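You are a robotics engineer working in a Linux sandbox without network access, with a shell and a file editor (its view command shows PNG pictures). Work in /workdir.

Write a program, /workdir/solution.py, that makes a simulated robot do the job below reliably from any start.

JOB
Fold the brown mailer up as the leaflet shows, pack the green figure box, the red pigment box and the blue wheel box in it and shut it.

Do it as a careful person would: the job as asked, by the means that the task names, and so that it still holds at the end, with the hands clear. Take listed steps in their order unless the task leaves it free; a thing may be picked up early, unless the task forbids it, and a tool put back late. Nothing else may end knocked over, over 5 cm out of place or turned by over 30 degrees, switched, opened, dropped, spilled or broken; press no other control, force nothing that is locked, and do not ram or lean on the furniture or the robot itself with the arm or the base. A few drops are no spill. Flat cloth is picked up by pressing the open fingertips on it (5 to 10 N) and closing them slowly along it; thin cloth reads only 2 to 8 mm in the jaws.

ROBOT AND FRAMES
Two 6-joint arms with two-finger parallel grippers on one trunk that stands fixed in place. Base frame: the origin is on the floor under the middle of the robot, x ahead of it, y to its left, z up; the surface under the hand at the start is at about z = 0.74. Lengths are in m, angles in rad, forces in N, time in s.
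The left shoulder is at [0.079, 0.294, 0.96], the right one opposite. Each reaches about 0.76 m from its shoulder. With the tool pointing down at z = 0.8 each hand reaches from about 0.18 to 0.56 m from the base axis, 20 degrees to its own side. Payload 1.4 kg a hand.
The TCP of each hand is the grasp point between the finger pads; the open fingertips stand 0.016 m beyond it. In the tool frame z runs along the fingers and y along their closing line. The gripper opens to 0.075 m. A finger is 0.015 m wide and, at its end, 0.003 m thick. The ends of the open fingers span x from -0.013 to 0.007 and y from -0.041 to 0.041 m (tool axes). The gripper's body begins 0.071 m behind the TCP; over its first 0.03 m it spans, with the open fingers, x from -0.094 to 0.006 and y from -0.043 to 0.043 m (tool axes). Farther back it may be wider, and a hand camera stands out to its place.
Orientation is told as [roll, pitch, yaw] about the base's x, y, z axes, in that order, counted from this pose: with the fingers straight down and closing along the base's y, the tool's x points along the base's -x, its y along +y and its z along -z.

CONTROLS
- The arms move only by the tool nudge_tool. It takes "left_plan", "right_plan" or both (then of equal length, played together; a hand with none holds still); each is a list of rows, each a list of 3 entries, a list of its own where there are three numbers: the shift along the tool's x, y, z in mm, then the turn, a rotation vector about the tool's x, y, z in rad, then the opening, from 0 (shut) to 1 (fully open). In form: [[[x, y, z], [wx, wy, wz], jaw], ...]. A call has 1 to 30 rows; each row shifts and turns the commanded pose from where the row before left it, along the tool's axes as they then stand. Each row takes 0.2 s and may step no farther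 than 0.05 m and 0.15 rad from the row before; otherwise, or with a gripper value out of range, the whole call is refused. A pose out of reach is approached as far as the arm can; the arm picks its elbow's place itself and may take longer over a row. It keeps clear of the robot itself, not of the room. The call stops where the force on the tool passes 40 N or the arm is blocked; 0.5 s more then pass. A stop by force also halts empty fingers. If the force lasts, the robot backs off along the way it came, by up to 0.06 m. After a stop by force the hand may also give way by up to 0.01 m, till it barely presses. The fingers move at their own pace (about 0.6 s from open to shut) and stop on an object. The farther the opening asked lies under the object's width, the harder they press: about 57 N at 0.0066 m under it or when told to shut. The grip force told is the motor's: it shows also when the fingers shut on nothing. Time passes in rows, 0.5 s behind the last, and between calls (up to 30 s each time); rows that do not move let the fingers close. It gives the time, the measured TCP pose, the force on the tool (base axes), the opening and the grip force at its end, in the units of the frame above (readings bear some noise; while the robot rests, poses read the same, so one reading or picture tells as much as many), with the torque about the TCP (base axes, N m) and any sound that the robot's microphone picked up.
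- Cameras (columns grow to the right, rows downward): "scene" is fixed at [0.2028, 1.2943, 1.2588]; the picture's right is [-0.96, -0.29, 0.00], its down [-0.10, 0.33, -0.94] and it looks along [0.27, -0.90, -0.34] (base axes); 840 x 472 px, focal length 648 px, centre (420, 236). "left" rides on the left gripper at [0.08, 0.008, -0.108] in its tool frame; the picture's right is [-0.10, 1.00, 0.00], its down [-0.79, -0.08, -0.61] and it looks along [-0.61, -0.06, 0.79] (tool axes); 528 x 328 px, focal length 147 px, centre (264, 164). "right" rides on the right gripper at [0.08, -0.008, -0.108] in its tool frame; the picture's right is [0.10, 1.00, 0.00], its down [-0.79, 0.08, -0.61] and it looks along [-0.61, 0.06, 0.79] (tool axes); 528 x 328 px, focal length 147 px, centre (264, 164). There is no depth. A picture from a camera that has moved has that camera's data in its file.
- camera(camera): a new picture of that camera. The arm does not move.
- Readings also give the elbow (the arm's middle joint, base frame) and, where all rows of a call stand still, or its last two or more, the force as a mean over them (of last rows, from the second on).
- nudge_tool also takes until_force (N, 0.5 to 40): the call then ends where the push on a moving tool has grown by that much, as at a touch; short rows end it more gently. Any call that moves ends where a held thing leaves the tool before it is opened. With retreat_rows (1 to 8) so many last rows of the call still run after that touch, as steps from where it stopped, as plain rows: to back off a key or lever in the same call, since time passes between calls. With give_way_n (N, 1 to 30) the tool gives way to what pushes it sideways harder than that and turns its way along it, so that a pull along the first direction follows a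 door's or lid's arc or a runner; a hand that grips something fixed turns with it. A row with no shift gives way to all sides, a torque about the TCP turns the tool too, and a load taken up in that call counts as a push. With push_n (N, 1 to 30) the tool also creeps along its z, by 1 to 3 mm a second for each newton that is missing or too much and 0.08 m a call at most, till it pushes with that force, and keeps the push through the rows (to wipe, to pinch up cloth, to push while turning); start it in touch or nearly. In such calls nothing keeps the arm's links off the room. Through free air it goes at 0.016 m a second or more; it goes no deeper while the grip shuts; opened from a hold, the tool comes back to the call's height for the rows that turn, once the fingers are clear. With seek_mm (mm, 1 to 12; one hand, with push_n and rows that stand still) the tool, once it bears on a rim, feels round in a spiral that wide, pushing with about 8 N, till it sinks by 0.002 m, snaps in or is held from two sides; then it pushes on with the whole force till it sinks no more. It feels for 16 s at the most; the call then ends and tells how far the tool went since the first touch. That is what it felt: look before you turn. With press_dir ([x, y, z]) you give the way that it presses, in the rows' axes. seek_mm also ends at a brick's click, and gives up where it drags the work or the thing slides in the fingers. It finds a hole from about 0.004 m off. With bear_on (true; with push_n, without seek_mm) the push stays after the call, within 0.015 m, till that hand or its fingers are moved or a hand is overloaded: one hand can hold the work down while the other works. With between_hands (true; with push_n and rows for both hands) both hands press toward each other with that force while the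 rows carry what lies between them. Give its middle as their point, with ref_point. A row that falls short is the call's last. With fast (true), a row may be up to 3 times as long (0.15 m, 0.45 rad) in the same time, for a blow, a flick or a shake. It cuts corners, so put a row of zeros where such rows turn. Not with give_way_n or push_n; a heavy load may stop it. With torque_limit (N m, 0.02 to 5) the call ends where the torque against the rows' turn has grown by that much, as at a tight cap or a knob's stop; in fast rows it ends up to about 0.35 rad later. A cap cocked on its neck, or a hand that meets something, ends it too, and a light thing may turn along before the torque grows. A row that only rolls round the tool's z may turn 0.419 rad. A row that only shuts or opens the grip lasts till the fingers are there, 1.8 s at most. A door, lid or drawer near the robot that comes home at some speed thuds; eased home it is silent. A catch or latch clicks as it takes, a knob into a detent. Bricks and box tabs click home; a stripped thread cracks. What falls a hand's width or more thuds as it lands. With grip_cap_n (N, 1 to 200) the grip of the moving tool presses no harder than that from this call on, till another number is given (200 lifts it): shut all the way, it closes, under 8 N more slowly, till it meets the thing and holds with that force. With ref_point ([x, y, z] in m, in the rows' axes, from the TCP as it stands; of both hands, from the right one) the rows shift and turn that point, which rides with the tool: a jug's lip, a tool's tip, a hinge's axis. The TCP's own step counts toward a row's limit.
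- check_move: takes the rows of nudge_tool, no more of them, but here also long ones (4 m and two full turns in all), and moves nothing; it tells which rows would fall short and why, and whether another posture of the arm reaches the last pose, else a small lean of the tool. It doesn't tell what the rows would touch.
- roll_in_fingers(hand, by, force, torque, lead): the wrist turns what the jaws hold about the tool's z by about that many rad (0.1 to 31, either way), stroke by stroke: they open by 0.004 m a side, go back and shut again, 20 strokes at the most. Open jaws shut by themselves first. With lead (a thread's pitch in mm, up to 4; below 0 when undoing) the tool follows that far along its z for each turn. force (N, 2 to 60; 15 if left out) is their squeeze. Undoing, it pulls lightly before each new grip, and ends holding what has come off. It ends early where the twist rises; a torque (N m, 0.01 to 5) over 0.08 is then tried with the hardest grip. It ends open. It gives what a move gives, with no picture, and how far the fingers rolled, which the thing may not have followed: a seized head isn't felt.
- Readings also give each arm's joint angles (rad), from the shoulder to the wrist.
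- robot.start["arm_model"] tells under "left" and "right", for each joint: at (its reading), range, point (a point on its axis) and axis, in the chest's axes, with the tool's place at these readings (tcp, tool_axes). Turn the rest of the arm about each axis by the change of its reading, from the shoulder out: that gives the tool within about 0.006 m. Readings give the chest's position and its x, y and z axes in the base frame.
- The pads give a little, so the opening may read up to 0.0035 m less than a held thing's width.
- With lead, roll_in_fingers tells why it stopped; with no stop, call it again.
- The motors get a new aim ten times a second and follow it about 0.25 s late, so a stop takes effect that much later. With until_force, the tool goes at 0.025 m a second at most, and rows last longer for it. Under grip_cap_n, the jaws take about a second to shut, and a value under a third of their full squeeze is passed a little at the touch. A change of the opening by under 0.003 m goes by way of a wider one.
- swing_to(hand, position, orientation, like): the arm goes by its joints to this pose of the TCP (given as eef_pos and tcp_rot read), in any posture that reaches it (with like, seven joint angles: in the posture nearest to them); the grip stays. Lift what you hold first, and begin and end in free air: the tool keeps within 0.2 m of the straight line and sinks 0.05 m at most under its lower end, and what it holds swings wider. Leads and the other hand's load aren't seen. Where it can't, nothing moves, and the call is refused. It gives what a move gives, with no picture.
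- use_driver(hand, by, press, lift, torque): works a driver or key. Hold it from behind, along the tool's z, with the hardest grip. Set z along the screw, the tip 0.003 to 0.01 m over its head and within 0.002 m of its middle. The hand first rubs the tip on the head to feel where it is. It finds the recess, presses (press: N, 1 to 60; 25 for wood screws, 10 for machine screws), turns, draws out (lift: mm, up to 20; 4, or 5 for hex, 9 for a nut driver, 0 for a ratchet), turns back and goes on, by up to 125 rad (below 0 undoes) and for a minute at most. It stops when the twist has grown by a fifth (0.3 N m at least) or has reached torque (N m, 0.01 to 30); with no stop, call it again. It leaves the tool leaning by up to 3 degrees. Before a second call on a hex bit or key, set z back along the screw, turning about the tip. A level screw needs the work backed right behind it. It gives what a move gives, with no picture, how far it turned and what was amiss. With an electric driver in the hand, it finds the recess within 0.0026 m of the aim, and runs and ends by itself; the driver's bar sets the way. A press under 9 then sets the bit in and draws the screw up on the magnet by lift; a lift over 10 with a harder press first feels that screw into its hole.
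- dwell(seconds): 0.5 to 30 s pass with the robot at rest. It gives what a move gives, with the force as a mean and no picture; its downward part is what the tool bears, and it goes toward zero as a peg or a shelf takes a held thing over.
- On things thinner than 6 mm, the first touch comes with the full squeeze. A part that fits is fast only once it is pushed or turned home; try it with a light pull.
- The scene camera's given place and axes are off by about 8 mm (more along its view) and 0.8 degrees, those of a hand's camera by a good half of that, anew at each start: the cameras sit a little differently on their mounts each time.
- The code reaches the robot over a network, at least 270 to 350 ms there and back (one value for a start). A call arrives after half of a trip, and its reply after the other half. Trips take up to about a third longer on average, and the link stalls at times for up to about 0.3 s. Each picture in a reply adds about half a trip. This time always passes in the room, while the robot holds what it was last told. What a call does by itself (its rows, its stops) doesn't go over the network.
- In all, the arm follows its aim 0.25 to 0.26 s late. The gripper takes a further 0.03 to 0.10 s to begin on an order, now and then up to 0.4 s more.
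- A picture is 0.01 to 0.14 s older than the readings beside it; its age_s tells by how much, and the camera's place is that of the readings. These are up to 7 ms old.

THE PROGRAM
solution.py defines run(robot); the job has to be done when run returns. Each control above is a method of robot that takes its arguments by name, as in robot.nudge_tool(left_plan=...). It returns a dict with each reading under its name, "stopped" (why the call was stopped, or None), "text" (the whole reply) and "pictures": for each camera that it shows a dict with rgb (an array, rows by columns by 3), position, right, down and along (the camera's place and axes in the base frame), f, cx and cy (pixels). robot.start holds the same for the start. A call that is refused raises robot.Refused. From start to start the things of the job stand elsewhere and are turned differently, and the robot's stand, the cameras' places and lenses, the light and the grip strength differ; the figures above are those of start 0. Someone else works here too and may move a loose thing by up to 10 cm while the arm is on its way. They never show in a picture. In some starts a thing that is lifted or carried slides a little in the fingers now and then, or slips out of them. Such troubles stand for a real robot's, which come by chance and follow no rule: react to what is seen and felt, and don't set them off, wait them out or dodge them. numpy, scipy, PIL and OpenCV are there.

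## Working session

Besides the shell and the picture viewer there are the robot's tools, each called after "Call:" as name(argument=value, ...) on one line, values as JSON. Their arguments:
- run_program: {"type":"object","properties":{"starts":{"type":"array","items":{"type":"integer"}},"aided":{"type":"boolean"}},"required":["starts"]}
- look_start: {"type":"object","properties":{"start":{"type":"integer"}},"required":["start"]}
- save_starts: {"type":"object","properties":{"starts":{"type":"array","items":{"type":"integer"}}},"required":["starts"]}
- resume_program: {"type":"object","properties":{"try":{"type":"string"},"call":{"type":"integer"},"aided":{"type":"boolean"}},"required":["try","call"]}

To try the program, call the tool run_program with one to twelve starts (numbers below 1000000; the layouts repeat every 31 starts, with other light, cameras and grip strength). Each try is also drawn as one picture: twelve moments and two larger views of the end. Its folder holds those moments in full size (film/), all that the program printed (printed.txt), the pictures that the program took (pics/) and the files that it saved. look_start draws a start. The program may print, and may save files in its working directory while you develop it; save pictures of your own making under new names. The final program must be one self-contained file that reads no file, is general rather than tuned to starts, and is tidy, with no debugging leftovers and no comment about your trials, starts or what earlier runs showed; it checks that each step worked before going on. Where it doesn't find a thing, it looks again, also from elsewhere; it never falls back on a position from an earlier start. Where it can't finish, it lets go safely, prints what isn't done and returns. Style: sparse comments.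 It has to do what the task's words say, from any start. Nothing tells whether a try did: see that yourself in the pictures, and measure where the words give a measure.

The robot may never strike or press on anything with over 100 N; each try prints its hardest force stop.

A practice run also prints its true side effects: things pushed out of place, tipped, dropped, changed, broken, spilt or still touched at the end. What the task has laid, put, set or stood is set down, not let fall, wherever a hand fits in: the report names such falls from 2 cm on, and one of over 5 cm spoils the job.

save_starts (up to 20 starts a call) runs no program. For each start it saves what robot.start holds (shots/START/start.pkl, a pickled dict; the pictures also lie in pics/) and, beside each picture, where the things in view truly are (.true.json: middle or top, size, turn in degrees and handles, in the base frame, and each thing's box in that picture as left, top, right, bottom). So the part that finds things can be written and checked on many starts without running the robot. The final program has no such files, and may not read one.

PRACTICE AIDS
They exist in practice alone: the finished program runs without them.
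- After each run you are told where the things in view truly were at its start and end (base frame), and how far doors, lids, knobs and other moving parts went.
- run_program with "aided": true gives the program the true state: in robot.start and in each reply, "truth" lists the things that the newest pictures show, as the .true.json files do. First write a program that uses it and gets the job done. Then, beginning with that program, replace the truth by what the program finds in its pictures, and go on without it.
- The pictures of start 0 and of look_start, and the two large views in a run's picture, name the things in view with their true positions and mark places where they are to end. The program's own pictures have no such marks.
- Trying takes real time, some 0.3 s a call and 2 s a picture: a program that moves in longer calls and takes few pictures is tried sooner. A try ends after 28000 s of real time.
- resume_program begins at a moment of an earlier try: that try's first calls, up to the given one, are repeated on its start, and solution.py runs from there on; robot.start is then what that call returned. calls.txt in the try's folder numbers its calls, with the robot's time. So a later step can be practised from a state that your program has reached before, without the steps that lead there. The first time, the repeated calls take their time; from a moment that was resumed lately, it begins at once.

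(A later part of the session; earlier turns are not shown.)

Call:
resume_program(try="134_start143", call=263, aided=true)

```text
start 143: the program ran to its end; ended at 590 s after 10 calls; force stops 0; side effects: mailer front is still touched; picture: runs/136_start143/film.png
truly, at the start (base frame, m): brown mailer middle [0.36, 0.139, 0.741], turned -102.0 degrees; green figure box middle [0.52, -0.138, 0.748], turned 83.0 degrees; brown mailer inside top [0.364, 0.138, 0.743], turned -102.0 degrees; red pigment box middle [0.424, -0.199, 0.748], turned -90.0 degrees; blue wheel box middle [0.563, -0.333, 0.748], turned 3.0 degrees; brown mailer right inner wall middle [0.315, -0.075, 0.741], turned to 0.0 degrees (shut 90.0, open 0.0); brown mailer right wall top middle [0.323, -0.037, 0.741], turned to 0.0 degrees (shut 90.0, open 0.0); brown mailer front wall middle [0.265, 0.159, 0.741], turned to 0.0 degrees (shut 90.0, open 0.0); brown mailer right outer wall middle [0.332, 0.002, 0.741], turned to 0.0 degrees (shut 90.0, open 0.0); brown mailer right back ear middle [0.429, -0.005, 0.741], turned to 0.0 degrees (shut 90.0, open 0.0); brown mailer right front ear middle [0.239, 0.034, 0.741], turned to -0.0 degrees (shut 90.0, open 0.0); brown mailer left front ear middle [0.292, 0.284, 0.741], turned to -0.0 degrees (shut 90.0, open 0.0); brown mailer back wall middle [0.456, 0.119, 0.741], turned to -0.0 degrees (shut 90.0, open 0.0); brown mailer left outer wall middle [0.389, 0.276, 0.741], turned to 0.0 degrees (shut 90.0, open 0.0); brown mailer right lid wing middle [0.526, -0.017, 0.741], turned to 0.0 degrees (shut 90.0, open 0.0); brown mailer left wall top middle [0.397, 0.315, 0.741], turned to 0.0 degrees (shut 90.0, open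 0.0)
truly, at the end (base frame, m): brown mailer middle [0.45, 0.057, 0.742], turned -98.0 degrees; green figure box middle [0.445, -0.333, 0.748], turned -2.0 degrees; brown mailer inside top [0.454, 0.056, 0.743], turned -98.0 degrees; red pigment box middle [0.342, -0.331, 0.748], turned -1.0 degrees; blue wheel box middle [0.563, -0.333, 0.748], turned 3.0 degrees; brown mailer right front ear middle [0.401, -0.037, 0.779], turned to 91.5 degrees (shut 90.0, open 0.0); brown mailer front wall middle [0.387, 0.065, 0.778], turned to 85.9 degrees (shut 90.0, open 0.0); brown mailer right outer wall middle [0.432, -0.082, 0.742], turned to 0.1 degrees (shut 90.0, open 0.0); brown mailer left front ear middle [0.404, 0.192, 0.777], turned to 0.3 degrees (shut 90.0, open 0.0); brown mailer left back ear middle [0.518, 0.164, 0.783], turned to 55.6 degrees (shut 90.0, open 0.0); brown mailer left wall top middle [0.474, 0.235, 0.742], turned to 0.2 degrees (shut 90.0, open 0.0); brown mailer left inner wall middle [0.479, 0.274, 0.742], turned to -0.0 degrees (shut 90.0, open 0.0); brown mailer left outer wall middle [0.469, 0.195, 0.742], turned to 0.1 degrees (shut 90.0, open 0.0); brown mailer right back ear middle [0.513, -0.08, 0.772], turned to -13.5 degrees (shut 90.0, open 0.0); brown mailer back wall middle [0.524, 0.047, 0.776], turned to 68.5 degrees (shut 90.0, open 0.0); brown mailer left lid wing middle [0.6, 0.157, 0.847], turned to 0.3 degrees (shut 90.0, open 0.0)
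truly, parts that move: brown mailer right inner wall turns from 90 (shut) to 0 (open) degrees: 0 at the start, 0 to 0 on the way, -0 at the end; brown mailer right wall top turns from 90 (shut) to 0 (open) degrees: 0 at the start, 0 to 0 on the way, 0 at the end; brown mailer front wall turns from 90 (shut) to 0 (open) degrees: 0 at the start, 0 to 86.2 on the way, 85.9 at the end; brown mailer right outer wall turns from 90 (shut) to 0 (open) degrees: 0 at the start, 0 to 0.1 on the way, 0.1 at the end; brown mailer right back ear turns from 90 (shut) to 0 (open) degrees: 0 at the start, -13.6 to 0 on the way, -13.5 at the end; brown mailer right front ear turns from 90 (shut) to 0 (open) degrees: -0 at the start, -0 to 91.5 on the way, 91.5 at the end; brown mailer left front ear turns from 90 (shut) to 0 (open) degrees: -0 at the start, -0 to 0.4 on the way, 0.3 at the end; brown mailer back wall turns from 90 (shut) to 0 (open) degrees: -0 at the start, -0 to 71.4 on the way, 68.5 at the end
```

```bash
cd /workdir && ./lg 12 136 | cut -c1-170
```

```text
# runs/136_start143
start fw:86 rbe:-11 rfe:92 bw:60 rlw:12 lbe:-11 l:-30 M:450,57,-97,0 GRE:445,-333,748,-2,0 RED:342,-331,748,-1,0 BLU:563,-333,748,3,0
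== fold_earlb 263 t556.0
 est-true -10.1,11.2,1.5 s0.90
fold_ear L-116,8,101 e-1,-2,-1 F1,2,-1 rbe:-14 bw:68 lbe:56
 est-true -8.4,12.3,2.7 s0.93
== end 273 t588.3
```

```bash
cd /workdir && cp -r src bak/src_136 && ./x 'chain(c)'
```

```text
(no output)
```

Call:
run_program(starts=[152,153,154,155,156,157,158,159,160,161,162,163], aided=true)

```text
start 152: the program ran to its end; ended at 1235 s after 496 calls; force stops 0; side effects: none; picture: runs/137_start152/film.png
truly, at the start (base frame, m): brown mailer middle [0.4, 0.178, 0.741], turned -61.0 degrees; green figure box middle [0.32, -0.233, 0.748], turned 179.0 degrees; brown mailer inside top [0.403, 0.18, 0.743], turned -61.0 degrees; red pigment box middle [0.436, -0.231, 0.748], turned 76.0 degrees; blue wheel box middle [0.588, -0.236, 0.748], turned 88.0 degrees; brown mailer front wall middle [0.314, 0.131, 0.741], turned to 0.0 degrees (shut 90.0, open 0.0); brown mailer left front ear middle [0.254, 0.244, 0.741], turned to -0.0 degrees (shut 90.0, open 0.0); brown mailer back wall middle [0.486, 0.225, 0.741], turned to -0.0 degrees (shut 90.0, open 0.0); brown mailer left outer wall middle [0.333, 0.301, 0.741], turned to 0.0 degrees (shut 90.0, open 0.0); brown mailer right front ear middle [0.376, 0.02, 0.741], turned to -0.0 degrees (shut 90.0, open 0.0); brown mailer right outer wall middle [0.467, 0.055, 0.741], turned to 0.0 degrees (shut 90.0, open 0.0); brown mailer left wall top middle [0.314, 0.336, 0.741], turned to 0.0 degrees (shut 90.0, open 0.0); brown mailer left back ear middle [0.424, 0.336, 0.741], turned to 0.0 degrees (shut 90.0, open 0.0); brown mailer right wall top middle [0.486, 0.02, 0.741], turned to 0.0 degrees (shut 90.0, open 0.0); brown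 mailer right back ear middle [0.546, 0.112, 0.741], turned to 0.0 degrees (shut 90.0, open 0.0); brown mailer left inner wall middle [0.295, 0.37, 0.741], turned to 0.0 degrees (shut 90.0, open 0.0)
truly, at the end (base frame, m): brown mailer right wall top middle [0.439, -0.087, 0.815], turned to 87.5 degrees (shut 90.0, open 0.0); brown mailer right outer wall middle [0.439, -0.091, 0.778], turned to 89.6 degrees (shut 90.0, open 0.0); brown mailer right inner wall middle [0.439, -0.083, 0.779], turned to 91.9 degrees (shut 90.0, open 0.0); brown mailer left wall top middle [0.437, 0.113, 0.815], turned to 87.0 degrees (shut 90.0, open 0.0); brown mailer left outer wall middle [0.437, 0.116, 0.778], turned to 89.6 degrees (shut 90.0, open 0.0); brown mailer lid middle [0.439, 0.013, 0.812], turned to 91.8 degrees (shut 90.0, open 0.0); brown mailer left lid wing middle [0.439, 0.105, 0.785], turned to 89.2 degrees (shut 90.0, open 0.0); brown mailer left inner wall middle [0.437, 0.109, 0.779], turned to 92.4 degrees (shut 90.0, open 0.0); brown mailer front wall middle [0.376, 0.012, 0.778], turned to 90.1 degrees (shut 90.0, open 0.0)
truly, parts that move: brown mailer front wall turns from 90 (shut) to 0 (open) degrees: 0 at the start, 0 to 93.1 on the way, 90.1 at the end; brown mailer left front ear turns from 90 (shut) to 0 (open) degrees: -0 at the start, -0 to 165.9 on the way, 89.6 at the end; brown mailer back wall turns from 90 (shut) to 0 (open) degrees: -0 at the start, -0.1 to 148.5 on the way, 90.3 at the end; brown mailer left outer wall turns from 90 (shut) to 0 (open) degrees: 0 at the start, -0.2 to 90.3 on the way, 89.6 at the end; brown mailer right front ear turns from 90 (shut) to 0 (open) degrees: -0 at the start, -0 to 166.4 on the way,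 89.6 at the end; brown mailer right outer wall turns from 90 (shut) to 0 (open) degrees: 0 at the start, 0 to 90.3 on the way, 89.6 at the end; brown mailer left wall top turns from 90 (shut) to 0 (open) degrees: 0 at the start, 0 to 89.6 on the way, 87 at the end; brown mailer left back ear turns from 90 (shut) to 0 (open) degrees: 0 at the start, -11 to 121 on the way, 89.6 at the end

start 153: the program ran to its end; ended at 1291 s after 546 calls; force stops 0; side effects: none; picture: runs/137_start153/film.png
truly, at the start (base frame, m): brown mailer middle [0.428, 0.084, 0.741], turned -31.0 degrees; green figure box middle [0.315, -0.237, 0.748], turned -70.0 degrees; brown mailer inside top [0.43, 0.087, 0.743], turned -31.0 degrees; red pigment box middle [0.719, -0.209, 0.748], turned 85.0 degrees; blue wheel box middle [0.514, -0.283, 0.748], turned 5.0 degrees; brown mailer left front ear middle [0.269, 0.066, 0.741], turned to -0.0 degrees (shut 90.0, open 0.0); brown mailer left outer wall middle [0.308, 0.156, 0.741], turned to -0.0 degrees (shut 90.0, open 0.0); brown mailer left wall top middle [0.273, 0.176, 0.741], turned to 0.0 degrees (shut 90.0, open 0.0); brown mailer left inner wall middle [0.24, 0.196, 0.741], turned to 0.0 degrees (shut 90.0, open 0.0); brown mailer front wall middle [0.378, 0.0, 0.741], turned to 0.0 degrees (shut 90.0, open 0.0); brown mailer left back ear middle [0.368, 0.232, 0.741], turned to 0.0 degrees (shut 90.0, open 0.0); brown mailer right front ear middle [0.488, -0.065, 0.741], turned to -0.0 degrees (shut 90.0, open 0.0); brown mailer back wall middle [0.478, 0.168, 0.741], turned to -0.0 degrees (shut 90.0, open 0.0); brown mailer left lid wing middle [0.425, 0.312, 0.741], turned to 0.0 degrees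 (shut 90.0, open 0.0); brown mailer right outer wall middle [0.548, 0.012, 0.741], turned to 0.0 degrees (shut 90.0, open 0.0); brown mailer lid middle [0.528, 0.251, 0.741], turned to -0.0 degrees (shut 90.0, open 0.0)
truly, at the end (base frame, m): brown mailer right wall top middle [0.429, -0.103, 0.815], turned to 89.0 degrees (shut 90.0, open 0.0); brown mailer right outer wall middle [0.429, -0.106, 0.778], turned to 89.6 degrees (shut 90.0, open 0.0); brown mailer right lid wing middle [0.431, -0.095, 0.785], turned to 89.2 degrees (shut 90.0, open 0.0); brown mailer right inner wall middle [0.429, -0.099, 0.779], turned to 90.5 degrees (shut 90.0, open 0.0); brown mailer left wall top middle [0.435, 0.097, 0.815], turned to 86.7 degrees (shut 90.0, open 0.0); brown mailer lid middle [0.433, -0.003, 0.812], turned to 91.5 degrees (shut 90.0, open 0.0); brown mailer left outer wall middle [0.435, 0.101, 0.778], turned to 89.6 degrees (shut 90.0, open 0.0); brown mailer left lid wing middle [0.436, 0.09, 0.785], turned to 89.2 degrees (shut 90.0, open 0.0); brown mailer left inner wall middle [0.435, 0.094, 0.779], turned to 92.8 degrees (shut 90.0, open 0.0); brown mailer front wall middle [0.37, -0.001, 0.778], turned to 89.8 degrees (shut 90.0, open 0.0); brown mailer back wall middle [0.493, -0.005, 0.778], turned to 90.6 degrees (shut 90.0, open 0.0)
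truly, parts that move: brown mailer left front ear turns from 90 (shut) to 0 (open) degrees: -0 at the start, -0 to 168.4 on the way, 89.6 at the end; brown mailer left outer wall turns from 90 (shut) to 0 (open) degrees: -0 at the start, -0.1 to 90.4 on the way, 89.6 at the end; brown mailer left wall top turns from 90 (shut) to 0 (open) degrees: 0 at the start, 0 to 90.7 on the way, 86.7 at the end; brown mailer left inner wall turns from 90 (shut) to 0 (open) degrees: 0 at the start, 0 to 109.6 on the way, 92.8 at the end; brown mailer front wall turns from 90 (shut) to 0 (open) degrees: 0 at the start, -1.1 to 93.7 on the way, 89.8 at the end; brown mailer left back ear turns from 90 (shut) to 0 (open) degrees: 0 at the start, -10.7 to 121 on the way, 89.5 at the end; brown mailer right front ear turns from 90 (shut) to 0 (open) degrees: -0 at the start, -0 to 166.6 on the way, 89.6 at the end; brown mailer back wall turns from 90 (shut) to 0 (open) degrees: -0 at the start, -0.1 to 147.6 on the way, 90.6 at the end

start 154: the program ran to its end; ended at 1305 s after 508 calls; force stops 0; side effects: none; picture: runs/137_start154/film.png
truly, at the start (base frame, m): brown mailer middle [0.393, 0.214, 0.741], turned -72.0 degrees; green figure box middle [0.341, -0.248, 0.748], turned -20.0 degrees; brown mailer inside top [0.397, 0.215, 0.743], turned -72.0 degrees; red pigment box middle [0.307, -0.045, 0.748], turned 180.0 degrees; blue wheel box middle [0.535, -0.087, 0.748], turned -172.0 degrees; brown mailer front wall middle [0.3, 0.185, 0.741], turned to 0.0 degrees (shut 90.0, open 0.0); brown mailer right front ear middle [0.34, 0.063, 0.741], turned to -0.0 degrees (shut 90.0, open 0.0); brown mailer left front ear middle [0.262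, 0.306, 0.741], turned to -0.0 degrees (shut 90.0, open 0.0); brown mailer left outer wall middle [0.35, 0.348, 0.741], turned to 0.0 degrees (shut 90.0, open 0.0); brown mailer left wall top middle [0.338, 0.386, 0.741], turned to 0.0 degrees (shut 90.0, open 0.0); brown mailer back wall middle [0.487, 0.244, 0.741], turned to -0.0 degrees (shut 90.0, open 0.0); brown mailer right inner wall middle [0.46, 0.005, 0.741], turned to 0.0 degrees (shut 90.0, open 0.0); brown mailer right outer wall middle [0.435, 0.081, 0.741], turned to 0.0 degrees (shut 90.0, open 0.0); brown mailer right wall top middle [0.448, 0.043, 0.741], turned to 0.0 degrees (shut 90.0, open 0.0); brown mailer left back ear middle [0.446, 0.365, 0.741], turned to 0.0 degrees (shut 90.0, open 0.0); brown mailer left inner wall middle [0.326, 0.423, 0.741], turned to 0.0 degrees (shut 90.0, open 0.0)
truly, at the end (base frame, m): brown mailer right wall top middle [0.405, -0.088, 0.815], turned to 88.4 degrees (shut 90.0, open 0.0); brown mailer right outer wall middle [0.405, -0.091, 0.778], turned to 89.6 degrees (shut 90.0, open 0.0); brown mailer right inner wall middle [0.405, -0.084, 0.779], turned to 91.1 degrees (shut 90.0, open 0.0); brown mailer left wall top middle [0.405, 0.113, 0.815], turned to 88.2 degrees (shut 90.0, open 0.0); brown mailer left outer wall middle [0.405, 0.116, 0.778], turned to 89.6 degrees (shut 90.0, open 0.0); brown mailer lid middle [0.406, 0.013, 0.812], turned to 91.4 degrees (shut 90.0, open 0.0); brown mailer left lid wing middle [0.407, 0.105, 0.785], turned to 89.2 degrees (shut 90.0, open 0.0); brown mailer left inner wall middle [0.405, 0.109, 0.779], turned to 91.2 degrees (shut 90.0, open 0.0); brown mailer front wall middle [0.343, 0.013, 0.778],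 turned to 89.6 degrees (shut 90.0, open 0.0)
truly, parts that move: brown mailer front wall turns from 90 (shut) to 0 (open) degrees: 0 at the start, 0 to 94 on the way, 89.6 at the end; brown mailer right front ear turns from 90 (shut) to 0 (open) degrees: -0 at the start, -0 to 167.4 on the way, 89.6 at the end; brown mailer left front ear turns from 90 (shut) to 0 (open) degrees: -0 at the start, -0 to 170.1 on the way, 89.6 at the end; brown mailer left outer wall turns from 90 (shut) to 0 (open) degrees: 0 at the start, -0.3 to 90.2 on the way, 89.6 at the end; brown mailer left wall top turns from 90 (shut) to 0 (open) degrees: 0 at the start, 0 to 91.1 on the way, 88.2 at the end; brown mailer back wall turns from 90 (shut) to 0 (open) degrees: -0 at the start, -0.1 to 149 on the way, 90.8 at the end; brown mailer right inner wall turns from 90 (shut) to 0 (open) degrees: 0 at the start, 0 to 111 on the way, 91.1 at the end; brown mailer right outer wall turns from 90 (shut) to 0 (open) degrees: 0 at the start, 0 to 90.3 on the way, 89.6 at the end

start 155: the program ran to its end; ended at 1183 s after 486 calls; force stops 0; side effects: none; picture: runs/137_start155/film.png
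truly, at the start (base frame, m): brown mailer middle [0.447, 0.229, 0.741], turned -88.0 degrees; green figure box middle [0.452, -0.269, 0.748], turned 14.0 degrees; brown mailer inside top [0.451, 0.229, 0.743], turned -88.0 degrees; red pigment box middle [0.625, 0.008, 0.748], turned -155.0 degrees; blue wheel box middle [0.608, -0.127, 0.748], turned -157.0 degrees; brown mailer right front ear middle [0.355, 0.098, 0.741], turned to -0.0 degrees (shut 90.0, open 0.0); brown mailer front wall middle [0.349, 0.226, 0.741], turned to 0.0 degrees (shut 90.0, open 0.0); brown mailer right inner wall middle [0.455, 0.01, 0.741], turned to 0.0 degrees (shut 90.0, open 0.0); brown mailer right outer wall middle [0.452, 0.089, 0.741], turned to 0.0 degrees (shut 90.0, open 0.0); brown mailer right wall top middle [0.454, 0.05, 0.741], turned to 0.0 degrees (shut 90.0, open 0.0); brown mailer left front ear middle [0.346, 0.353, 0.741], turned to -0.0 degrees (shut 90.0, open 0.0); brown mailer left outer wall middle [0.442, 0.369, 0.741], turned to 0.0 degrees (shut 90.0, open 0.0); brown mailer right back ear middle [0.548, 0.105, 0.741], turned to 0.0 degrees (shut 90.0, open 0.0); brown mailer back wall middle [0.545, 0.233, 0.741], turned to -0.0 degrees (shut 90.0, open 0.0); brown mailer left wall top middle [0.44, 0.409, 0.741], turned to 0.0 degrees (shut 90.0, open 0.0); brown mailer left back ear middle [0.539, 0.36, 0.741], turned to 0.0 degrees (shut 90.0, open 0.0)
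truly, at the end (base frame, m): brown mailer right wall top middle [0.412, -0.096, 0.815], turned to 87.7 degrees (shut 90.0, open 0.0); brown mailer right outer wall middle [0.412, -0.099, 0.778], turned to 89.6 degrees (shut 90.0, open 0.0); brown mailer right inner wall middle [0.413, -0.092, 0.779], turned to 91.7 degrees (shut 90.0, open 0.0); brown mailer left wall top middle [0.417, 0.104, 0.815], turned to 86.1 degrees (shut 90.0, open 0.0); brown mailer lid middle [0.416, 0.004, 0.812], turned to 91.8 degrees (shut 90.0, open 0.0); brown mailer left outer wall middle [0.417, 0.108, 0.778], turned to 89.6 degrees (shut 90.0, open 0.0); brown mailer left lid wing middle [0.419, 0.096, 0.785], turned to 89.2 degrees (shut 90.0, open 0.0); brown mailer left inner wall middle [0.417, 0.1, 0.779], turned to 93.3 degrees (shut 90.0, open 0.0); brown mailer front wall middle [0.353, 0.005, 0.778], turned to 90.1 degrees (shut 90.0, open 0.0)
truly, parts that move: brown mailer right front ear turns from 90 (shut) to 0 (open) degrees: -0 at the start, -0 to 168.4 on the way, 89.6 at the end; brown mailer front wall turns from 90 (shut) to 0 (open) degrees: 0 at the start, -0.9 to 93.6 on the way, 90.1 at the end; brown mailer right inner wall turns from 90 (shut) to 0 (open) degrees: 0 at the start, 0 to 108.4 on the way, 91.7 at the end; brown mailer right outer wall turns from 90 (shut) to 0 (open) degrees: 0 at the start, -0.1 to 90.2 on the way, 89.6 at the end; brown mailer right wall top turns from 90 (shut) to 0 (open) degrees: 0 at the start, 0 to 89.7 on the way, 87.7 at the end; brown mailer left front ear turns from 90 (shut) to 0 (open) degrees: -0 at the start, -0 to 167.9 on the way, 89.6 at the end; brown mailer left outer wall turns from 90 (shut) to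 0 (open) degrees: 0 at the start, -0.2 to 90.3 on the way, 89.6 at the end; brown mailer right back ear turns from 90 (shut) to 0 (open) degrees: 0 at the start, -27.8 to 89.9 on the way, 89.6 at the end

start 156: the program ran to its end; ended at 1366 s after 574 calls; force stops 0; side effects: none; picture: runs/137_start156/film.png
truly, at the start (base frame, m): brown mailer middle [0.431, 0.276, 0.741], turned -57.0 degrees; green figure box middle [0.294, -0.232, 0.748], turned 125.0 degrees; brown mailer inside top [0.434, 0.278, 0.743], turned -57.0 degrees; red pigment box middle [0.395, -0.161, 0.748], turned 93.0 degrees; blue wheel box middle [0.492, -0.067, 0.748], turned -57.0 degrees; brown mailer front wall middle [0.348, 0.223, 0.741], turned to 0.0 degrees (shut 90.0, open 0.0); brown mailer right front ear middle [0.418, 0.116, 0.741], turned to -0.0 degrees (shut 90.0, open 0.0); brown mailer left front ear middle [0.281, 0.331, 0.741], turned to -0.0 degrees (shut 90.0, open 0.0); brown mailer right outer wall middle [0.506, 0.158, 0.741], turned to 0.0 degrees (shut 90.0, open 0.0); brown mailer right wall top middle [0.527, 0.124, 0.741], turned to 0.0 degrees (shut 90.0, open 0.0); brown mailer left outer wall middle [0.355, 0.394, 0.741], turned to 0.0 degrees (shut 90.0, open 0.0); brown mailer right inner wall middle [0.549, 0.091, 0.741], turned to 0.0 degrees (shut 90.0, open 0.0); brown mailer left wall top middle [0.334, 0.427, 0.741], turned to 0.0 degrees (shut 90.0, open 0.0); brown mailer back wall middle [0.513, 0.329, 0.741], turned to -0.0 degrees (shut 90.0, open 0.0); brown mailer right back ear middle [0.581, 0.22, 0.741], turned to 0.0 degrees (shut 90.0, open 0.0); brown mailer left inner wall middle [0.313, 0.46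, 0.741], turned to 0.0 degrees (shut 90.0, open 0.0)
truly, at the end (base frame, m): brown mailer right wall top middle [0.405, -0.093, 0.815], turned to 88.5 degrees (shut 90.0, open 0.0); brown mailer right outer wall middle [0.405, -0.096, 0.778], turned to 89.6 degrees (shut 90.0, open 0.0); brown mailer right lid wing middle [0.406, -0.085, 0.785], turned to 89.2 degrees (shut 90.0, open 0.0); brown mailer left wall top middle [0.404, 0.108, 0.815], turned to 86.5 degrees (shut 90.0, open 0.0); brown mailer right inner wall middle [0.405, -0.089, 0.779], turned to 90.9 degrees (shut 90.0, open 0.0); brown mailer left outer wall middle [0.404, 0.111, 0.778], turned to 89.6 degrees (shut 90.0, open 0.0); brown mailer left lid wing middle [0.405, 0.1, 0.785], turned to 89.2 degrees (shut 90.0, open 0.0); brown mailer left inner wall middle [0.404, 0.104, 0.779], turned to 92.9 degrees (shut 90.0, open 0.0); brown mailer lid middle [0.405, 0.007, 0.813], turned to 90.8 degrees (shut 90.0, open 0.0); brown mailer front wall middle [0.343, 0.007, 0.778], turned to 89.3 degrees (shut 90.0, open 0.0); brown mailer tuck flap middle [0.346, 0.007, 0.778], turned to 88.9 degrees (shut 90.0, open 0.0)
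truly, parts that move: brown mailer front wall turns from 90 (shut) to 0 (open) degrees: 0 at the start, 0 to 94 on the way, 89.3 at the end; brown mailer right front ear turns from 90 (shut) to 0 (open) degrees: -0 at the start, -0 to 168.9 on the way, 89.6 at the end; brown mailer left front ear turns from 90 (shut) to 0 (open) degrees: -0 at the start, -0 to 162.6 on the way, 89.6 at the end; brown mailer right outer wall turns from 90 (shut) to 0 (open) degrees: 0 at the start, -0.2 to 89.8 on the way, 89.6 at the end; brown mailer right wall top turns from 90 (shut) to 0 (open) degrees: 0 at the start, 0 to 97.7 on the way, 88.5 at the end; brown mailer left outer wall turns from 90 (shut) to 0 (open) degrees: 0 at the start, -0.1 to 90.3 on the way, 89.6 at the end; brown mailer right inner wall turns from 90 (shut) to 0 (open) degrees: 0 at the start, -0.1 to 106.1 on the way, 90.9 at the end; brown mailer left wall top turns from 90 (shut) to 0 (open) degrees: 0 at the start, -0.4 to 89.6 on the way, 86.5 at the end

start 157: the program ran to its end; ended at 912 s after 447 calls; force stops 0; side effects: none; picture: runs/137_start157/film.png
truly, at the start (base frame, m): brown mailer middle [0.431, 0.234, 0.741], turned -121.0 degrees; green figure box middle [0.629, -0.152, 0.748], turned -55.0 degrees; brown mailer inside top [0.434, 0.231, 0.743], turned -121.0 degrees; red pigment box middle [0.442, -0.215, 0.748], turned -139.0 degrees; blue wheel box middle [0.426, -0.121, 0.748], turned 175.0 degrees; brown mailer right outer wall middle [0.359, 0.113, 0.741], turned to 0.0 degrees (shut 90.0, open 0.0); brown mailer right front ear middle [0.282, 0.173, 0.741], turned to -0.0 degrees (shut 90.0, open 0.0); brown mailer right wall top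 middle [0.339, 0.079, 0.741], turned to 0.0 degrees (shut 90.0, open 0.0); brown mailer front wall middle [0.347, 0.283, 0.741], turned to 0.0 degrees (shut 90.0, open 0.0); brown mailer right inner wall middle [0.319, 0.045, 0.741], turned to 0.0 degrees (shut 90.0, open 0.0); brown mailer right back ear middle [0.448, 0.074, 0.741], turned to 0.0 degrees (shut 90.0, open 0.0); brown mailer back wall middle [0.515, 0.183, 0.741], turned to -0.0 degrees (shut 90.0, open 0.0); brown mailer left front ear middle [0.413, 0.393, 0.741], turned to -0.0 degrees (shut 90.0, open 0.0); brown mailer left outer wall middle [0.502, 0.354, 0.741], turned to 0.0 degrees (shut 90.0, open 0.0); brown mailer right lid wing middle [0.537, 0.031, 0.741], turned to 0.0 degrees (shut 90.0, open 0.0); brown mailer lid middle [0.598, 0.134, 0.741], turned to -0.0 degrees (shut 90.0, open 0.0)
truly, at the end (base frame, m): brown mailer middle [0.431, 0.234, 0.741], turned -121.0 degrees; green figure box middle [0.472, -0.315, 0.764], turned 1.0 degrees; brown mailer inside top [0.434, 0.231, 0.743], turned -121.0 degrees; red pigment box middle [0.368, -0.316, 0.748], turned -179.0 degrees; blue wheel box middle [0.471, -0.316, 0.748], turned -179.0 degrees; brown mailer front wall middle [0.347, 0.283, 0.741], turned to 0.0 degrees (shut 90.0, open 0.0); brown mailer left front ear middle [0.413, 0.393, 0.741], turned to -0.0 degrees (shut 90.0, open 0.0); brown mailer left outer wall middle [0.502, 0.354, 0.741], turned to 0.0 degrees (shut 90.0, open 0.0); brown mailer right front ear middle [0.282, 0.173, 0.741], turned to -0.0 degrees (shut 90.0, open 0.0); brown mailer left wall top middle [0.522, 0.388, 0.741], turned to 0.0 degrees (shut 90.0, open 0.0); brown mailer right outer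 wall middle [0.359, 0.113, 0.741], turned to 0.0 degrees (shut 90.0, open 0.0); brown mailer back wall middle [0.515, 0.183, 0.741], turned to -0.0 degrees (shut 90.0, open 0.0); brown mailer left inner wall middle [0.543, 0.422, 0.741], turned to 0.0 degrees (shut 90.0, open 0.0); brown mailer left back ear middle [0.579, 0.294, 0.741], turned to 0.0 degrees (shut 90.0, open 0.0); brown mailer right wall top middle [0.339, 0.079, 0.741], turned to 0.0 degrees (shut 90.0, open 0.0); brown mailer right back ear middle [0.448, 0.074, 0.741], turned to 0.0 degrees (shut 90.0, open 0.0)
truly, parts that move: brown mailer right outer wall turns from 90 (shut) to 0 (open) degrees: 0 at the start, 0 to 0 on the way, 0 at the end; brown mailer right front ear turns from 90 (shut) to 0 (open) degrees: -0 at the start, -0 to -0 on the way, -0 at the end; brown mailer right wall top turns from 90 (shut) to 0 (open) degrees: 0 at the start, 0 to 0 on the way, 0 at the end; brown mailer front wall turns from 90 (shut) to 0 (open) degrees: 0 at the start, 0 to 0 on the way, 0 at the end; brown mailer right inner wall turns from 90 (shut) to 0 (open) degrees: 0 at the start, 0 to 0 on the way, 0 at the end; brown mailer right back ear turns from 90 (shut) to 0 (open) degrees: 0 at the start, 0 to 0 on the way, 0 at the end; brown mailer back wall turns from 90 (shut) to 0 (open) degrees: -0 at the start, -0 to -0 on the way, -0 at the end; brown mailer left front ear turns from 90 (shut) to 0 (open) degrees: -0 at the start, -0 to -0 on the way, -0 at the end

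start 158: the program ran to its end; ended at 1271 s after 507 calls; force stops 0; side effects: none; picture: runs/137_start158/film.png
truly, at the start (base frame, m): brown mailer middle [0.443, 0.162, 0.741], turned -122.0 degrees; green figure box middle [0.293, -0.166, 0.748], turned -56.0 degrees; brown mailer inside top [0.446, 0.16, 0.743], turned -122.0 degrees; red pigment box middle [0.422, -0.204, 0.748], turned 141.0 degrees; blue wheel box middle [0.665, -0.14, 0.748], turned 108.0 degrees; brown mailer right front ear middle [0.293, 0.105, 0.741], turned to -0.0 degrees (shut 90.0, open 0.0); brown mailer right outer wall middle [0.368, 0.043, 0.741], turned to 0.0 degrees (shut 90.0, open 0.0); brown mailer right wall top middle [0.347, 0.009, 0.741], turned to 0.0 degrees (shut 90.0, open 0.0); brown mailer front wall middle [0.36, 0.214, 0.741], turned to 0.0 degrees (shut 90.0, open 0.0); brown mailer right inner wall middle [0.326, -0.024, 0.741], turned to 0.0 degrees (shut 90.0, open 0.0); brown mailer right back ear middle [0.457, 0.002, 0.741], turned to 0.0 degrees (shut 90.0, open 0.0); brown mailer back wall middle [0.526, 0.11, 0.741], turned to -0.0 degrees (shut 90.0, open 0.0); brown mailer left front ear middle [0.428, 0.321, 0.741], turned to -0.0 degrees (shut 90.0, open 0.0); brown mailer right lid wing middle [0.544, -0.042, 0.741], turned to 0.0 degrees (shut 90.0, open 0.0); brown mailer left outer wall middle [0.517, 0.281, 0.741], turned to 0.0 degrees (shut 90.0, open 0.0); brown mailer lid middle [0.607, 0.059, 0.741], turned to -0.0 degrees (shut 90.0, open 0.0)
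truly, at the end (base frame, m): brown mailer right wall top middle [0.437, -0.087, 0.815], turned to 87.6 degrees (shut 90.0, open 0.0); brown mailer right outer wall middle [0.437, -0.09, 0.778], turned to 89.6 degrees (shut 90.0, open 0.0); brown mailer right inner wall middle [0.437, -0.083, 0.779], turned to 91.8 degrees (shut 90.0, open 0.0); brown mailer left wall top middle [0.438, 0.113, 0.815], turned to 85.7 degrees (shut 90.0, open 0.0); brown mailer left outer wall middle [0.438, 0.117, 0.778], turned to 89.6 degrees (shut 90.0, open 0.0); brown mailer lid middle [0.438, 0.013, 0.812], turned to 91.6 degrees (shut 90.0, open 0.0); brown mailer left lid wing middle [0.44, 0.105, 0.785], turned to 89.2 degrees (shut 90.0, open 0.0); brown mailer left inner wall middle [0.438, 0.109, 0.779], turned to 93.7 degrees (shut 90.0, open 0.0); brown mailer front wall middle [0.376, 0.014, 0.778], turned to 89.8 degrees (shut 90.0, open 0.0); brown mailer tuck flap middle [0.379, 0.014, 0.777], turned to 88.0 degrees (shut 90.0, open 0.0)
truly, parts that move: brown mailer right front ear turns from 90 (shut) to 0 (open) degrees: -0 at the start, -0 to 164.8 on the way, 89.5 at the end; brown mailer right outer wall turns from 90 (shut) to 0 (open) degrees: 0 at the start, 0 to 90 on the way, 89.6 at the end; brown mailer right wall top turns from 90 (shut) to 0 (open) degrees: 0 at the start, 0 to 89.3 on the way, 87.6 at the end; brown mailer front wall turns from 90 (shut) to 0 (open) degrees: 0 at the start, 0 to 94.3 on the way, 89.8 at the end; brown mailer right inner wall turns from 90 (shut) to 0 (open) degrees: 0 at the start, 0 to 105.8 on the way, 91.8 at the end; brown mailer right back ear turns from 90 (shut) to 0 (open) degrees: 0 at the start, -29.7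 to 92.6 on the way, 89.6 at the end; brown mailer back wall turns from 90 (shut) to 0 (open) degrees: -0 at the start, -0.1 to 148.7 on the way, 90.5 at the end; brown mailer left front ear turns from 90 (shut) to 0 (open) degrees: -0 at the start, -0 to 170.6 on the way, 89.6 at the end

start 159: the program ran to its end; ended at 1331 s after 518 calls; force stops 0; side effects: none; picture: runs/137_start159/film.png
truly, at the start (base frame, m): brown mailer middle [0.413, 0.21, 0.741], turned -80.0 degrees; green figure box middle [0.447, -0.295, 0.748], turned 6.0 degrees; brown mailer inside top [0.417, 0.211, 0.743], turned -80.0 degrees; red pigment box middle [0.368, -0.121, 0.748], turned 42.0 degrees; blue wheel box middle [0.549, -0.106, 0.748], turned 60.0 degrees; brown mailer front wall middle [0.317, 0.194, 0.741], turned to 0.0 degrees (shut 90.0, open 0.0); brown mailer right front ear middle [0.339, 0.069, 0.741], turned to -0.0 degrees (shut 90.0, open 0.0); brown mailer left front ear middle [0.297, 0.32, 0.741], turned to -0.0 degrees (shut 90.0, open 0.0); brown mailer right outer wall middle [0.436, 0.072, 0.741], turned to 0.0 degrees (shut 90.0, open 0.0); brown mailer right inner wall middle [0.45, -0.006, 0.741], turned to 0.0 degrees (shut 90.0, open 0.0); brown mailer right wall top middle [0.443, 0.033, 0.741], turned to 0.0 degrees (shut 90.0, open 0.0); brown mailer left outer wall middle [0.39, 0.349, 0.741], turned to 0.0 degrees (shut 90.0, open 0.0); brown mailer back wall middle [0.51, 0.227, 0.741], turned to -0.0 degrees (shut 90.0, open 0.0); brown mailer right back ear middle [0.53, 0.101, 0.741], turned to 0.0 degrees (shut 90.0, open 0.0); brown mailer left wall top middle [0.383, 0.388, 0.741], turned to 0.0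 degrees (shut 90.0, open 0.0); brown mailer left back ear middle [0.487, 0.352, 0.741], turned to 0.0 degrees (shut 90.0, open 0.0)
truly, at the end (base frame, m): brown mailer right wall top middle [0.432, -0.093, 0.815], turned to 89.4 degrees (shut 90.0, open 0.0); brown mailer right outer wall middle [0.432, -0.096, 0.778], turned to 89.6 degrees (shut 90.0, open 0.0); brown mailer right inner wall middle [0.432, -0.089, 0.779], turned to 90.0 degrees (shut 90.0, open 0.0); brown mailer left wall top middle [0.429, 0.108, 0.815], turned to 87.1 degrees (shut 90.0, open 0.0); brown mailer left outer wall middle [0.429, 0.111, 0.778], turned to 89.6 degrees (shut 90.0, open 0.0); brown mailer lid middle [0.431, 0.008, 0.812], turned to 91.7 degrees (shut 90.0, open 0.0); brown mailer left lid wing middle [0.431, 0.1, 0.785], turned to 89.2 degrees (shut 90.0, open 0.0); brown mailer left inner wall middle [0.429, 0.104, 0.779], turned to 92.4 degrees (shut 90.0, open 0.0); brown mailer front wall middle [0.369, 0.007, 0.778], turned to 89.9 degrees (shut 90.0, open 0.0)
truly, parts that move: brown mailer front wall turns from 90 (shut) to 0 (open) degrees: 0 at the start, 0 to 93.5 on the way, 89.9 at the end; brown mailer right front ear turns from 90 (shut) to 0 (open) degrees: -0 at the start, -0 to 167.8 on the way, 89.6 at the end; brown mailer left front ear turns from 90 (shut) to 0 (open) degrees: -0 at the start, -0 to 166.3 on the way, 89.6 at the end; brown mailer right outer wall turns from 90 (shut) to 0 (open) degrees: 0 at the start, 0 to 90.3 on the way, 89.6 at the end; brown mailer right inner wall turns from 90 (shut) to 0 (open) degrees: 0 at the start, 0 to 109.1 on the way, 90 at the end; brown mailer right wall top turns from 90 (shut) to 0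 (open) degrees: 0 at the start, 0 to 99 on the way, 89.4 at the end; brown mailer left outer wall turns from 90 (shut) to 0 (open) degrees: 0 at the start, -0.3 to 90.3 on the way, 89.6 at the end; brown mailer back wall turns from 90 (shut) to 0 (open) degrees: -0 at the start, -0.1 to 149.1 on the way, 85.6 at the end

start 160: the program ran to its end; ended at 1392 s after 559 calls; force stops 0; side effects: none; picture: runs/137_start160/film.png
truly, at the start (base frame, m): brown mailer middle [0.283, 0.191, 0.741], turned -79.0 degrees; green figure box middle [0.374, -0.165, 0.748], turned 175.0 degrees; brown mailer inside top [0.287, 0.192, 0.743], turned -79.0 degrees; red pigment box middle [0.354, -0.29, 0.748], turned 137.0 degrees; blue wheel box middle [0.514, -0.237, 0.748], turned 81.0 degrees; brown mailer right outer wall middle [0.311, 0.054, 0.741], turned to 0.0 degrees (shut 90.0, open 0.0); brown mailer right wall top middle [0.319, 0.015, 0.741], turned to 0.0 degrees (shut 90.0, open 0.0); brown mailer right back ear middle [0.403, 0.085, 0.741], turned to 0.0 degrees (shut 90.0, open 0.0); brown mailer right front ear middle [0.214, 0.047, 0.741], turned to -0.0 degrees (shut 90.0, open 0.0); brown mailer right inner wall middle [0.327, -0.024, 0.741], turned to 0.0 degrees (shut 90.0, open 0.0); brown mailer back wall middle [0.379, 0.211, 0.741], turned to -0.0 degrees (shut 90.0, open 0.0); brown mailer front wall middle [0.187, 0.172, 0.741], turned to 0.0 degrees (shut 90.0, open 0.0); brown mailer right lid wing middle [0.497, 0.113, 0.741], turned to 0.0 degrees (shut 90.0, open 0.0); brown mailer lid middle [0.474, 0.23, 0.741], turned to -0.0 degrees (shut 90.0, open 0.0); brown mailer left outer wall middle [0.255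, 0.328, 0.741], turned to 0.0 degrees (shut 90.0, open 0.0); brown mailer left back ear middle [0.352, 0.336, 0.741], turned to 0.0 degrees (shut 90.0, open 0.0)
truly, at the end (base frame, m): brown mailer right wall top middle [0.425, -0.091, 0.815], turned to 82.4 degrees (shut 90.0, open 0.0); brown mailer right outer wall middle [0.425, -0.095, 0.778], turned to 89.7 degrees (shut 90.0, open 0.0); brown mailer right inner wall middle [0.425, -0.088, 0.779], turned to 96.9 degrees (shut 90.0, open 0.0); brown mailer left wall top middle [0.421, 0.109, 0.815], turned to 79.9 degrees (shut 90.0, open 0.0); brown mailer lid middle [0.423, 0.009, 0.812], turned to 91.1 degrees (shut 90.0, open 0.0); brown mailer left outer wall middle [0.421, 0.112, 0.778], turned to 89.7 degrees (shut 90.0, open 0.0); brown mailer left inner wall middle [0.421, 0.105, 0.78], turned to 99.4 degrees (shut 90.0, open 0.0); brown mailer front wall middle [0.361, 0.007, 0.778], turned to 89.3 degrees (shut 90.0, open 0.0)
truly, parts that move: brown mailer right outer wall turns from 90 (shut) to 0 (open) degrees: 0 at the start, 0 to 90.3 on the way, 89.7 at the end; brown mailer right wall top turns from 90 (shut) to 0 (open) degrees: 0 at the start, -0.1 to 84.9 on the way, 82.4 at the end; brown mailer right back ear turns from 90 (shut) to 0 (open) degrees: 0 at the start, -26.3 to 90 on the way, 89.6 at the end; brown mailer right front ear turns from 90 (shut) to 0 (open) degrees: -0 at the start, -0 to 168.5 on the way, 89.6 at the end; brown mailer right inner wall turns from 90 (shut) to 0 (open) degrees: 0 at the start, 0 to 110.2 on the way, 96.9 at the end; brown mailer back wall turns from 90 (shut) to 0 (open) degrees: -0 at the start, -0.1 to 147.4 on the way, 91 at the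 end; brown mailer front wall turns from 90 (shut) to 0 (open) degrees: 0 at the start, 0 to 93.1 on the way, 89.3 at the end; brown mailer right lid wing turns from 90 (shut) to 0 (open) degrees: 0 at the start, -9.4 to 99 on the way, 89.2 at the end

start 161: the program ran to its end; ended at 1240 s after 509 calls; force stops 0; side effects: none; picture: runs/137_start161/film.png
truly, at the start (base frame, m): brown mailer middle [0.418, 0.158, 0.741], turned -106.0 degrees; green figure box middle [0.281, -0.315, 0.748], turned 66.0 degrees; brown mailer inside top [0.422, 0.156, 0.743], turned -106.0 degrees; red pigment box middle [0.713, -0.136, 0.748], turned 37.0 degrees; blue wheel box middle [0.578, -0.165, 0.748], turned -66.0 degrees; brown mailer right front ear middle [0.291, 0.061, 0.741], turned to -0.0 degrees (shut 90.0, open 0.0); brown mailer front wall middle [0.324, 0.184, 0.741], turned to 0.0 degrees (shut 90.0, open 0.0); brown mailer right outer wall middle [0.38, 0.023, 0.741], turned to 0.0 degrees (shut 90.0, open 0.0); brown mailer right wall top middle [0.369, -0.015, 0.741], turned to 0.0 degrees (shut 90.0, open 0.0); brown mailer right inner wall middle [0.359, -0.053, 0.741], turned to 0.0 degrees (shut 90.0, open 0.0); brown mailer right back ear middle [0.477, 0.008, 0.741], turned to 0.0 degrees (shut 90.0, open 0.0); brown mailer left front ear middle [0.36, 0.307, 0.741], turned to -0.0 degrees (shut 90.0, open 0.0); brown mailer back wall middle [0.513, 0.131, 0.741], turned to -0.0 degrees (shut 90.0, open 0.0); brown mailer left outer wall middle [0.457, 0.292, 0.741], turned to 0.0 degrees (shut 90.0, open 0.0); brown mailer left wall top middle [0.468, 0.331, 0.741], turned to 0.0 degrees (shut 90.0, open 0.0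); brown mailer left back ear middle [0.546, 0.254, 0.741], turned to 0.0 degrees (shut 90.0, open 0.0)
truly, at the end (base frame, m): brown mailer right wall top middle [0.421, -0.087, 0.815], turned to 85.8 degrees (shut 90.0, open 0.0); brown mailer right outer wall middle [0.421, -0.09, 0.778], turned to 89.6 degrees (shut 90.0, open 0.0); brown mailer right inner wall middle [0.421, -0.083, 0.779], turned to 93.6 degrees (shut 90.0, open 0.0); brown mailer left wall top middle [0.416, 0.114, 0.815], turned to 85.7 degrees (shut 90.0, open 0.0); brown mailer lid middle [0.419, 0.014, 0.812], turned to 91.4 degrees (shut 90.0, open 0.0); brown mailer left outer wall middle [0.416, 0.117, 0.778], turned to 89.6 degrees (shut 90.0, open 0.0); brown mailer left lid wing middle [0.418, 0.106, 0.785], turned to 89.2 degrees (shut 90.0, open 0.0); brown mailer left inner wall middle [0.416, 0.11, 0.779], turned to 93.7 degrees (shut 90.0, open 0.0); brown mailer front wall middle [0.357, 0.012, 0.778], turned to 89.8 degrees (shut 90.0, open 0.0)
truly, parts that move: brown mailer right front ear turns from 90 (shut) to 0 (open) degrees: -0 at the start, -0 to 168 on the way, 89.6 at the end; brown mailer front wall turns from 90 (shut) to 0 (open) degrees: 0 at the start, 0 to 93.4 on the way, 89.8 at the end; brown mailer right outer wall turns from 90 (shut) to 0 (open) degrees: 0 at the start, 0 to 90.3 on the way, 89.6 at the end; brown mailer right wall top turns from 90 (shut) to 0 (open) degrees: 0 at the start, 0 to 88.8 on the way, 85.8 at the end; brown mailer right inner wall turns from 90 (shut) to 0 (open) degrees: 0 at the start, 0 to 111.4 on the way, 93.6 at the end; brown mailer right back ear turns from 90 (shut) to 0 (open) degrees: 0 at the start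, -28.1 to 90 on the way, 89.6 at the end; brown mailer left front ear turns from 90 (shut) to 0 (open) degrees: -0 at the start, -0 to 167.9 on the way, 89.6 at the end; brown mailer back wall turns from 90 (shut) to 0 (open) degrees: -0 at the start, -0.1 to 148 on the way, 90.6 at the end

start 162: the program ran to its end; ended at 1282 s after 501 calls; force stops 0; side effects: none; picture: runs/137_start162/film.png
truly, at the start (base frame, m): brown mailer middle [0.433, 0.143, 0.741], turned -76.0 degrees; green figure box middle [0.447, -0.318, 0.748], turned 92.0 degrees; brown mailer inside top [0.437, 0.144, 0.743], turned -76.0 degrees; red pigment box middle [0.383, -0.138, 0.748], turned -80.0 degrees; blue wheel box middle [0.516, -0.161, 0.748], turned -153.0 degrees; brown mailer front wall middle [0.338, 0.119, 0.741], turned to 0.0 degrees (shut 90.0, open 0.0); brown mailer right inner wall middle [0.487, -0.069, 0.741], turned to 0.0 degrees (shut 90.0, open 0.0); brown mailer right front ear middle [0.37, -0.004, 0.741], turned to -0.0 degrees (shut 90.0, open 0.0); brown mailer right wall top middle [0.477, -0.031, 0.741], turned to 0.0 degrees (shut 90.0, open 0.0); brown mailer left front ear middle [0.308, 0.243, 0.741], turned to -0.0 degrees (shut 90.0, open 0.0); brown mailer right outer wall middle [0.467, 0.007, 0.741], turned to 0.0 degrees (shut 90.0, open 0.0); brown mailer left outer wall middle [0.398, 0.279, 0.741], turned to 0.0 degrees (shut 90.0, open 0.0); brown mailer left wall top middle [0.388, 0.317, 0.741], turned to 0.0 degrees (shut 90.0, open 0.0); brown mailer back wall middle [0.528, 0.167, 0.741], turned to -0.0 degrees (shut 90.0, open 0.0); brown mailer right back ear middle [0.558, 0.043, 0.741],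 turned to 0.0 degrees (shut 90.0, open 0.0); brown mailer left inner wall middle [0.379, 0.355, 0.741], turned to 0.0 degrees (shut 90.0, open 0.0)
truly, at the end (base frame, m): brown mailer right wall top middle [0.417, -0.093, 0.815], turned to 89.0 degrees (shut 90.0, open 0.0); brown mailer right outer wall middle [0.417, -0.096, 0.778], turned to 89.6 degrees (shut 90.0, open 0.0); brown mailer right lid wing middle [0.419, -0.085, 0.785], turned to 89.2 degrees (shut 90.0, open 0.0); brown mailer right inner wall middle [0.418, -0.089, 0.779], turned to 90.4 degrees (shut 90.0, open 0.0); brown mailer left wall top middle [0.421, 0.108, 0.815], turned to 86.6 degrees (shut 90.0, open 0.0); brown mailer lid middle [0.42, 0.008, 0.812], turned to 91.6 degrees (shut 90.0, open 0.0); brown mailer left outer wall middle [0.421, 0.111, 0.778], turned to 89.6 degrees (shut 90.0, open 0.0); brown mailer left lid wing middle [0.423, 0.1, 0.785], turned to 89.2 degrees (shut 90.0, open 0.0); brown mailer left inner wall middle [0.421, 0.104, 0.779], turned to 92.8 degrees (shut 90.0, open 0.0); brown mailer front wall middle [0.358, 0.009, 0.778], turned to 89.9 degrees (shut 90.0, open 0.0); brown mailer tuck flap middle [0.361, 0.009, 0.777], turned to 88.0 degrees (shut 90.0, open 0.0)
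truly, parts that move: brown mailer front wall turns from 90 (shut) to 0 (open) degrees: 0 at the start, 0 to 92.8 on the way, 89.9 at the end; brown mailer right inner wall turns from 90 (shut) to 0 (open) degrees: 0 at the start, 0 to 109 on the way, 90.4 at the end; brown mailer right front ear turns from 90 (shut) to 0 (open) degrees: -0 at the start, -0 to 167.7 on the way, 89.6 at the end; brown mailer right wall top turns from 90 (shut) to 0 (open) degrees: 0 at the start, 0 to 98.9 on the way, 89 at the end; brown mailer left front ear turns from 90 (shut) to 0 (open) degrees: -0 at the start, -0 to 168.9 on the way, 89.6 at the end; brown mailer right outer wall turns from 90 (shut) to 0 (open) degrees: 0 at the start, 0 to 90.3 on the way, 89.6 at the end; brown mailer left outer wall turns from 90 (shut) to 0 (open) degrees: 0 at the start, -0.3 to 90.3 on the way, 89.6 at the end; brown mailer left wall top turns from 90 (shut) to 0 (open) degrees: 0 at the start, -0.3 to 90.8 on the way, 86.6 at the end

start 163: the program ran to its end; ended at 1369 s after 558 calls; force stops 0; side effects: none; picture: runs/137_start163/film.png
truly, at the start (base frame, m): brown mailer middle [0.443, 0.033, 0.741], turned -21.0 degrees; green figure box middle [0.316, -0.343, 0.748], turned -127.0 degrees; brown mailer inside top [0.445, 0.037, 0.743], turned -21.0 degrees; red pigment box middle [0.397, -0.185, 0.748], turned 73.0 degrees; blue wheel box middle [0.661, -0.191, 0.748], turned 164.0 degrees; brown mailer left wall top middle [0.275, 0.097, 0.741], turned to 0.0 degrees (shut 90.0, open 0.0); brown mailer left outer wall middle [0.312, 0.083, 0.741], turned to 0.0 degrees (shut 90.0, open 0.0); brown mailer left front ear middle [0.289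, -0.012, 0.741], turned to -0.0 degrees (shut 90.0, open 0.0); brown mailer left inner wall middle [0.238, 0.111, 0.741], turned to 0.0 degrees (shut 90.0, open 0.0); brown mailer left back ear middle [0.358, 0.169, 0.741], turned to 0.0 degrees (shut 90.0, open 0.0); brown mailer front wall middle [0.408, -0.058, 0.741], turned to 0.0 degrees (shut 90.0, open 0.0); brown mailer back wall middle [0.478, 0.125, 0.741], turned to -0.0 degrees (shut 90.0, open 0.0); brown mailer left lid wing middle [0.401, 0.257, 0.741], turned to 0.0 degrees (shut 90.0, open 0.0); brown mailer right front ear middle [0.528, -0.103, 0.741], turned to -0.0 degrees (shut 90.0, open 0.0); brown mailer lid middle [0.512, 0.215, 0.741], turned to -0.0 degrees (shut 90.0, open 0.0); brown mailer right outer wall middle [0.574, -0.017, 0.741], turned to 0.0 degrees (shut 90.0, open 0.0)
truly, at the end (base frame, m): brown mailer right wall top middle [0.436, -0.099, 0.815], turned to 89.2 degrees (shut 90.0, open 0.0); brown mailer right outer wall middle [0.436, -0.103, 0.778], turned to 89.6 degrees (shut 90.0, open 0.0); brown mailer right inner wall middle [0.436, -0.095, 0.779], turned to 90.3 degrees (shut 90.0, open 0.0); brown mailer left wall top middle [0.44, 0.101, 0.815], turned to 84.7 degrees (shut 90.0, open 0.0); brown mailer lid middle [0.439, 0.001, 0.812], turned to 91.5 degrees (shut 90.0, open 0.0); brown mailer left outer wall middle [0.44, 0.104, 0.778], turned to 89.6 degrees (shut 90.0, open 0.0); brown mailer left lid wing middle [0.441, 0.093, 0.785], turned to 89.2 degrees (shut 90.0, open 0.0); brown mailer left inner wall middle [0.44, 0.097, 0.779], turned to 94.7 degrees (shut 90.0, open 0.0); brown mailer front wall middle [0.376, 0.002, 0.778], turned to 89.7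 degrees (shut 90.0, open 0.0); brown mailer tuck flap middle [0.379, 0.002, 0.777], turned to 88.2 degrees (shut 90.0, open 0.0)
truly, parts that move: brown mailer left wall top turns from 90 (shut) to 0 (open) degrees: 0 at the start, 0 to 90.4 on the way, 84.7 at the end; brown mailer left outer wall turns from 90 (shut) to 0 (open) degrees: 0 at the start, -0.2 to 90.3 on the way, 89.6 at the end; brown mailer left front ear turns from 90 (shut) to 0 (open) degrees: -0 at the start, -0 to 167.7 on the way, 89.6 at the end; brown mailer left inner wall turns from 90 (shut) to 0 (open) degrees: 0 at the start, 0 to 109.2 on the way, 94.7 at the end; brown mailer left back ear turns from 90 (shut) to 0 (open) degrees: 0 at the start, -9.8 to 121.3 on the way, 89.5 at the end; brown mailer front wall turns from 90 (shut) to 0 (open) degrees: 0 at the start, 0 to 93.6 on the way, 89.7 at the end; brown mailer back wall turns from 90 (shut) to 0 (open) degrees: -0 at the start, -0.1 to 147.6 on the way, 90.7 at the end; brown mailer left lid wing turns from 90 (shut) to 0 (open) degrees: 0 at the start, 0 to 89.2 on the way, 89.2 at the end
```

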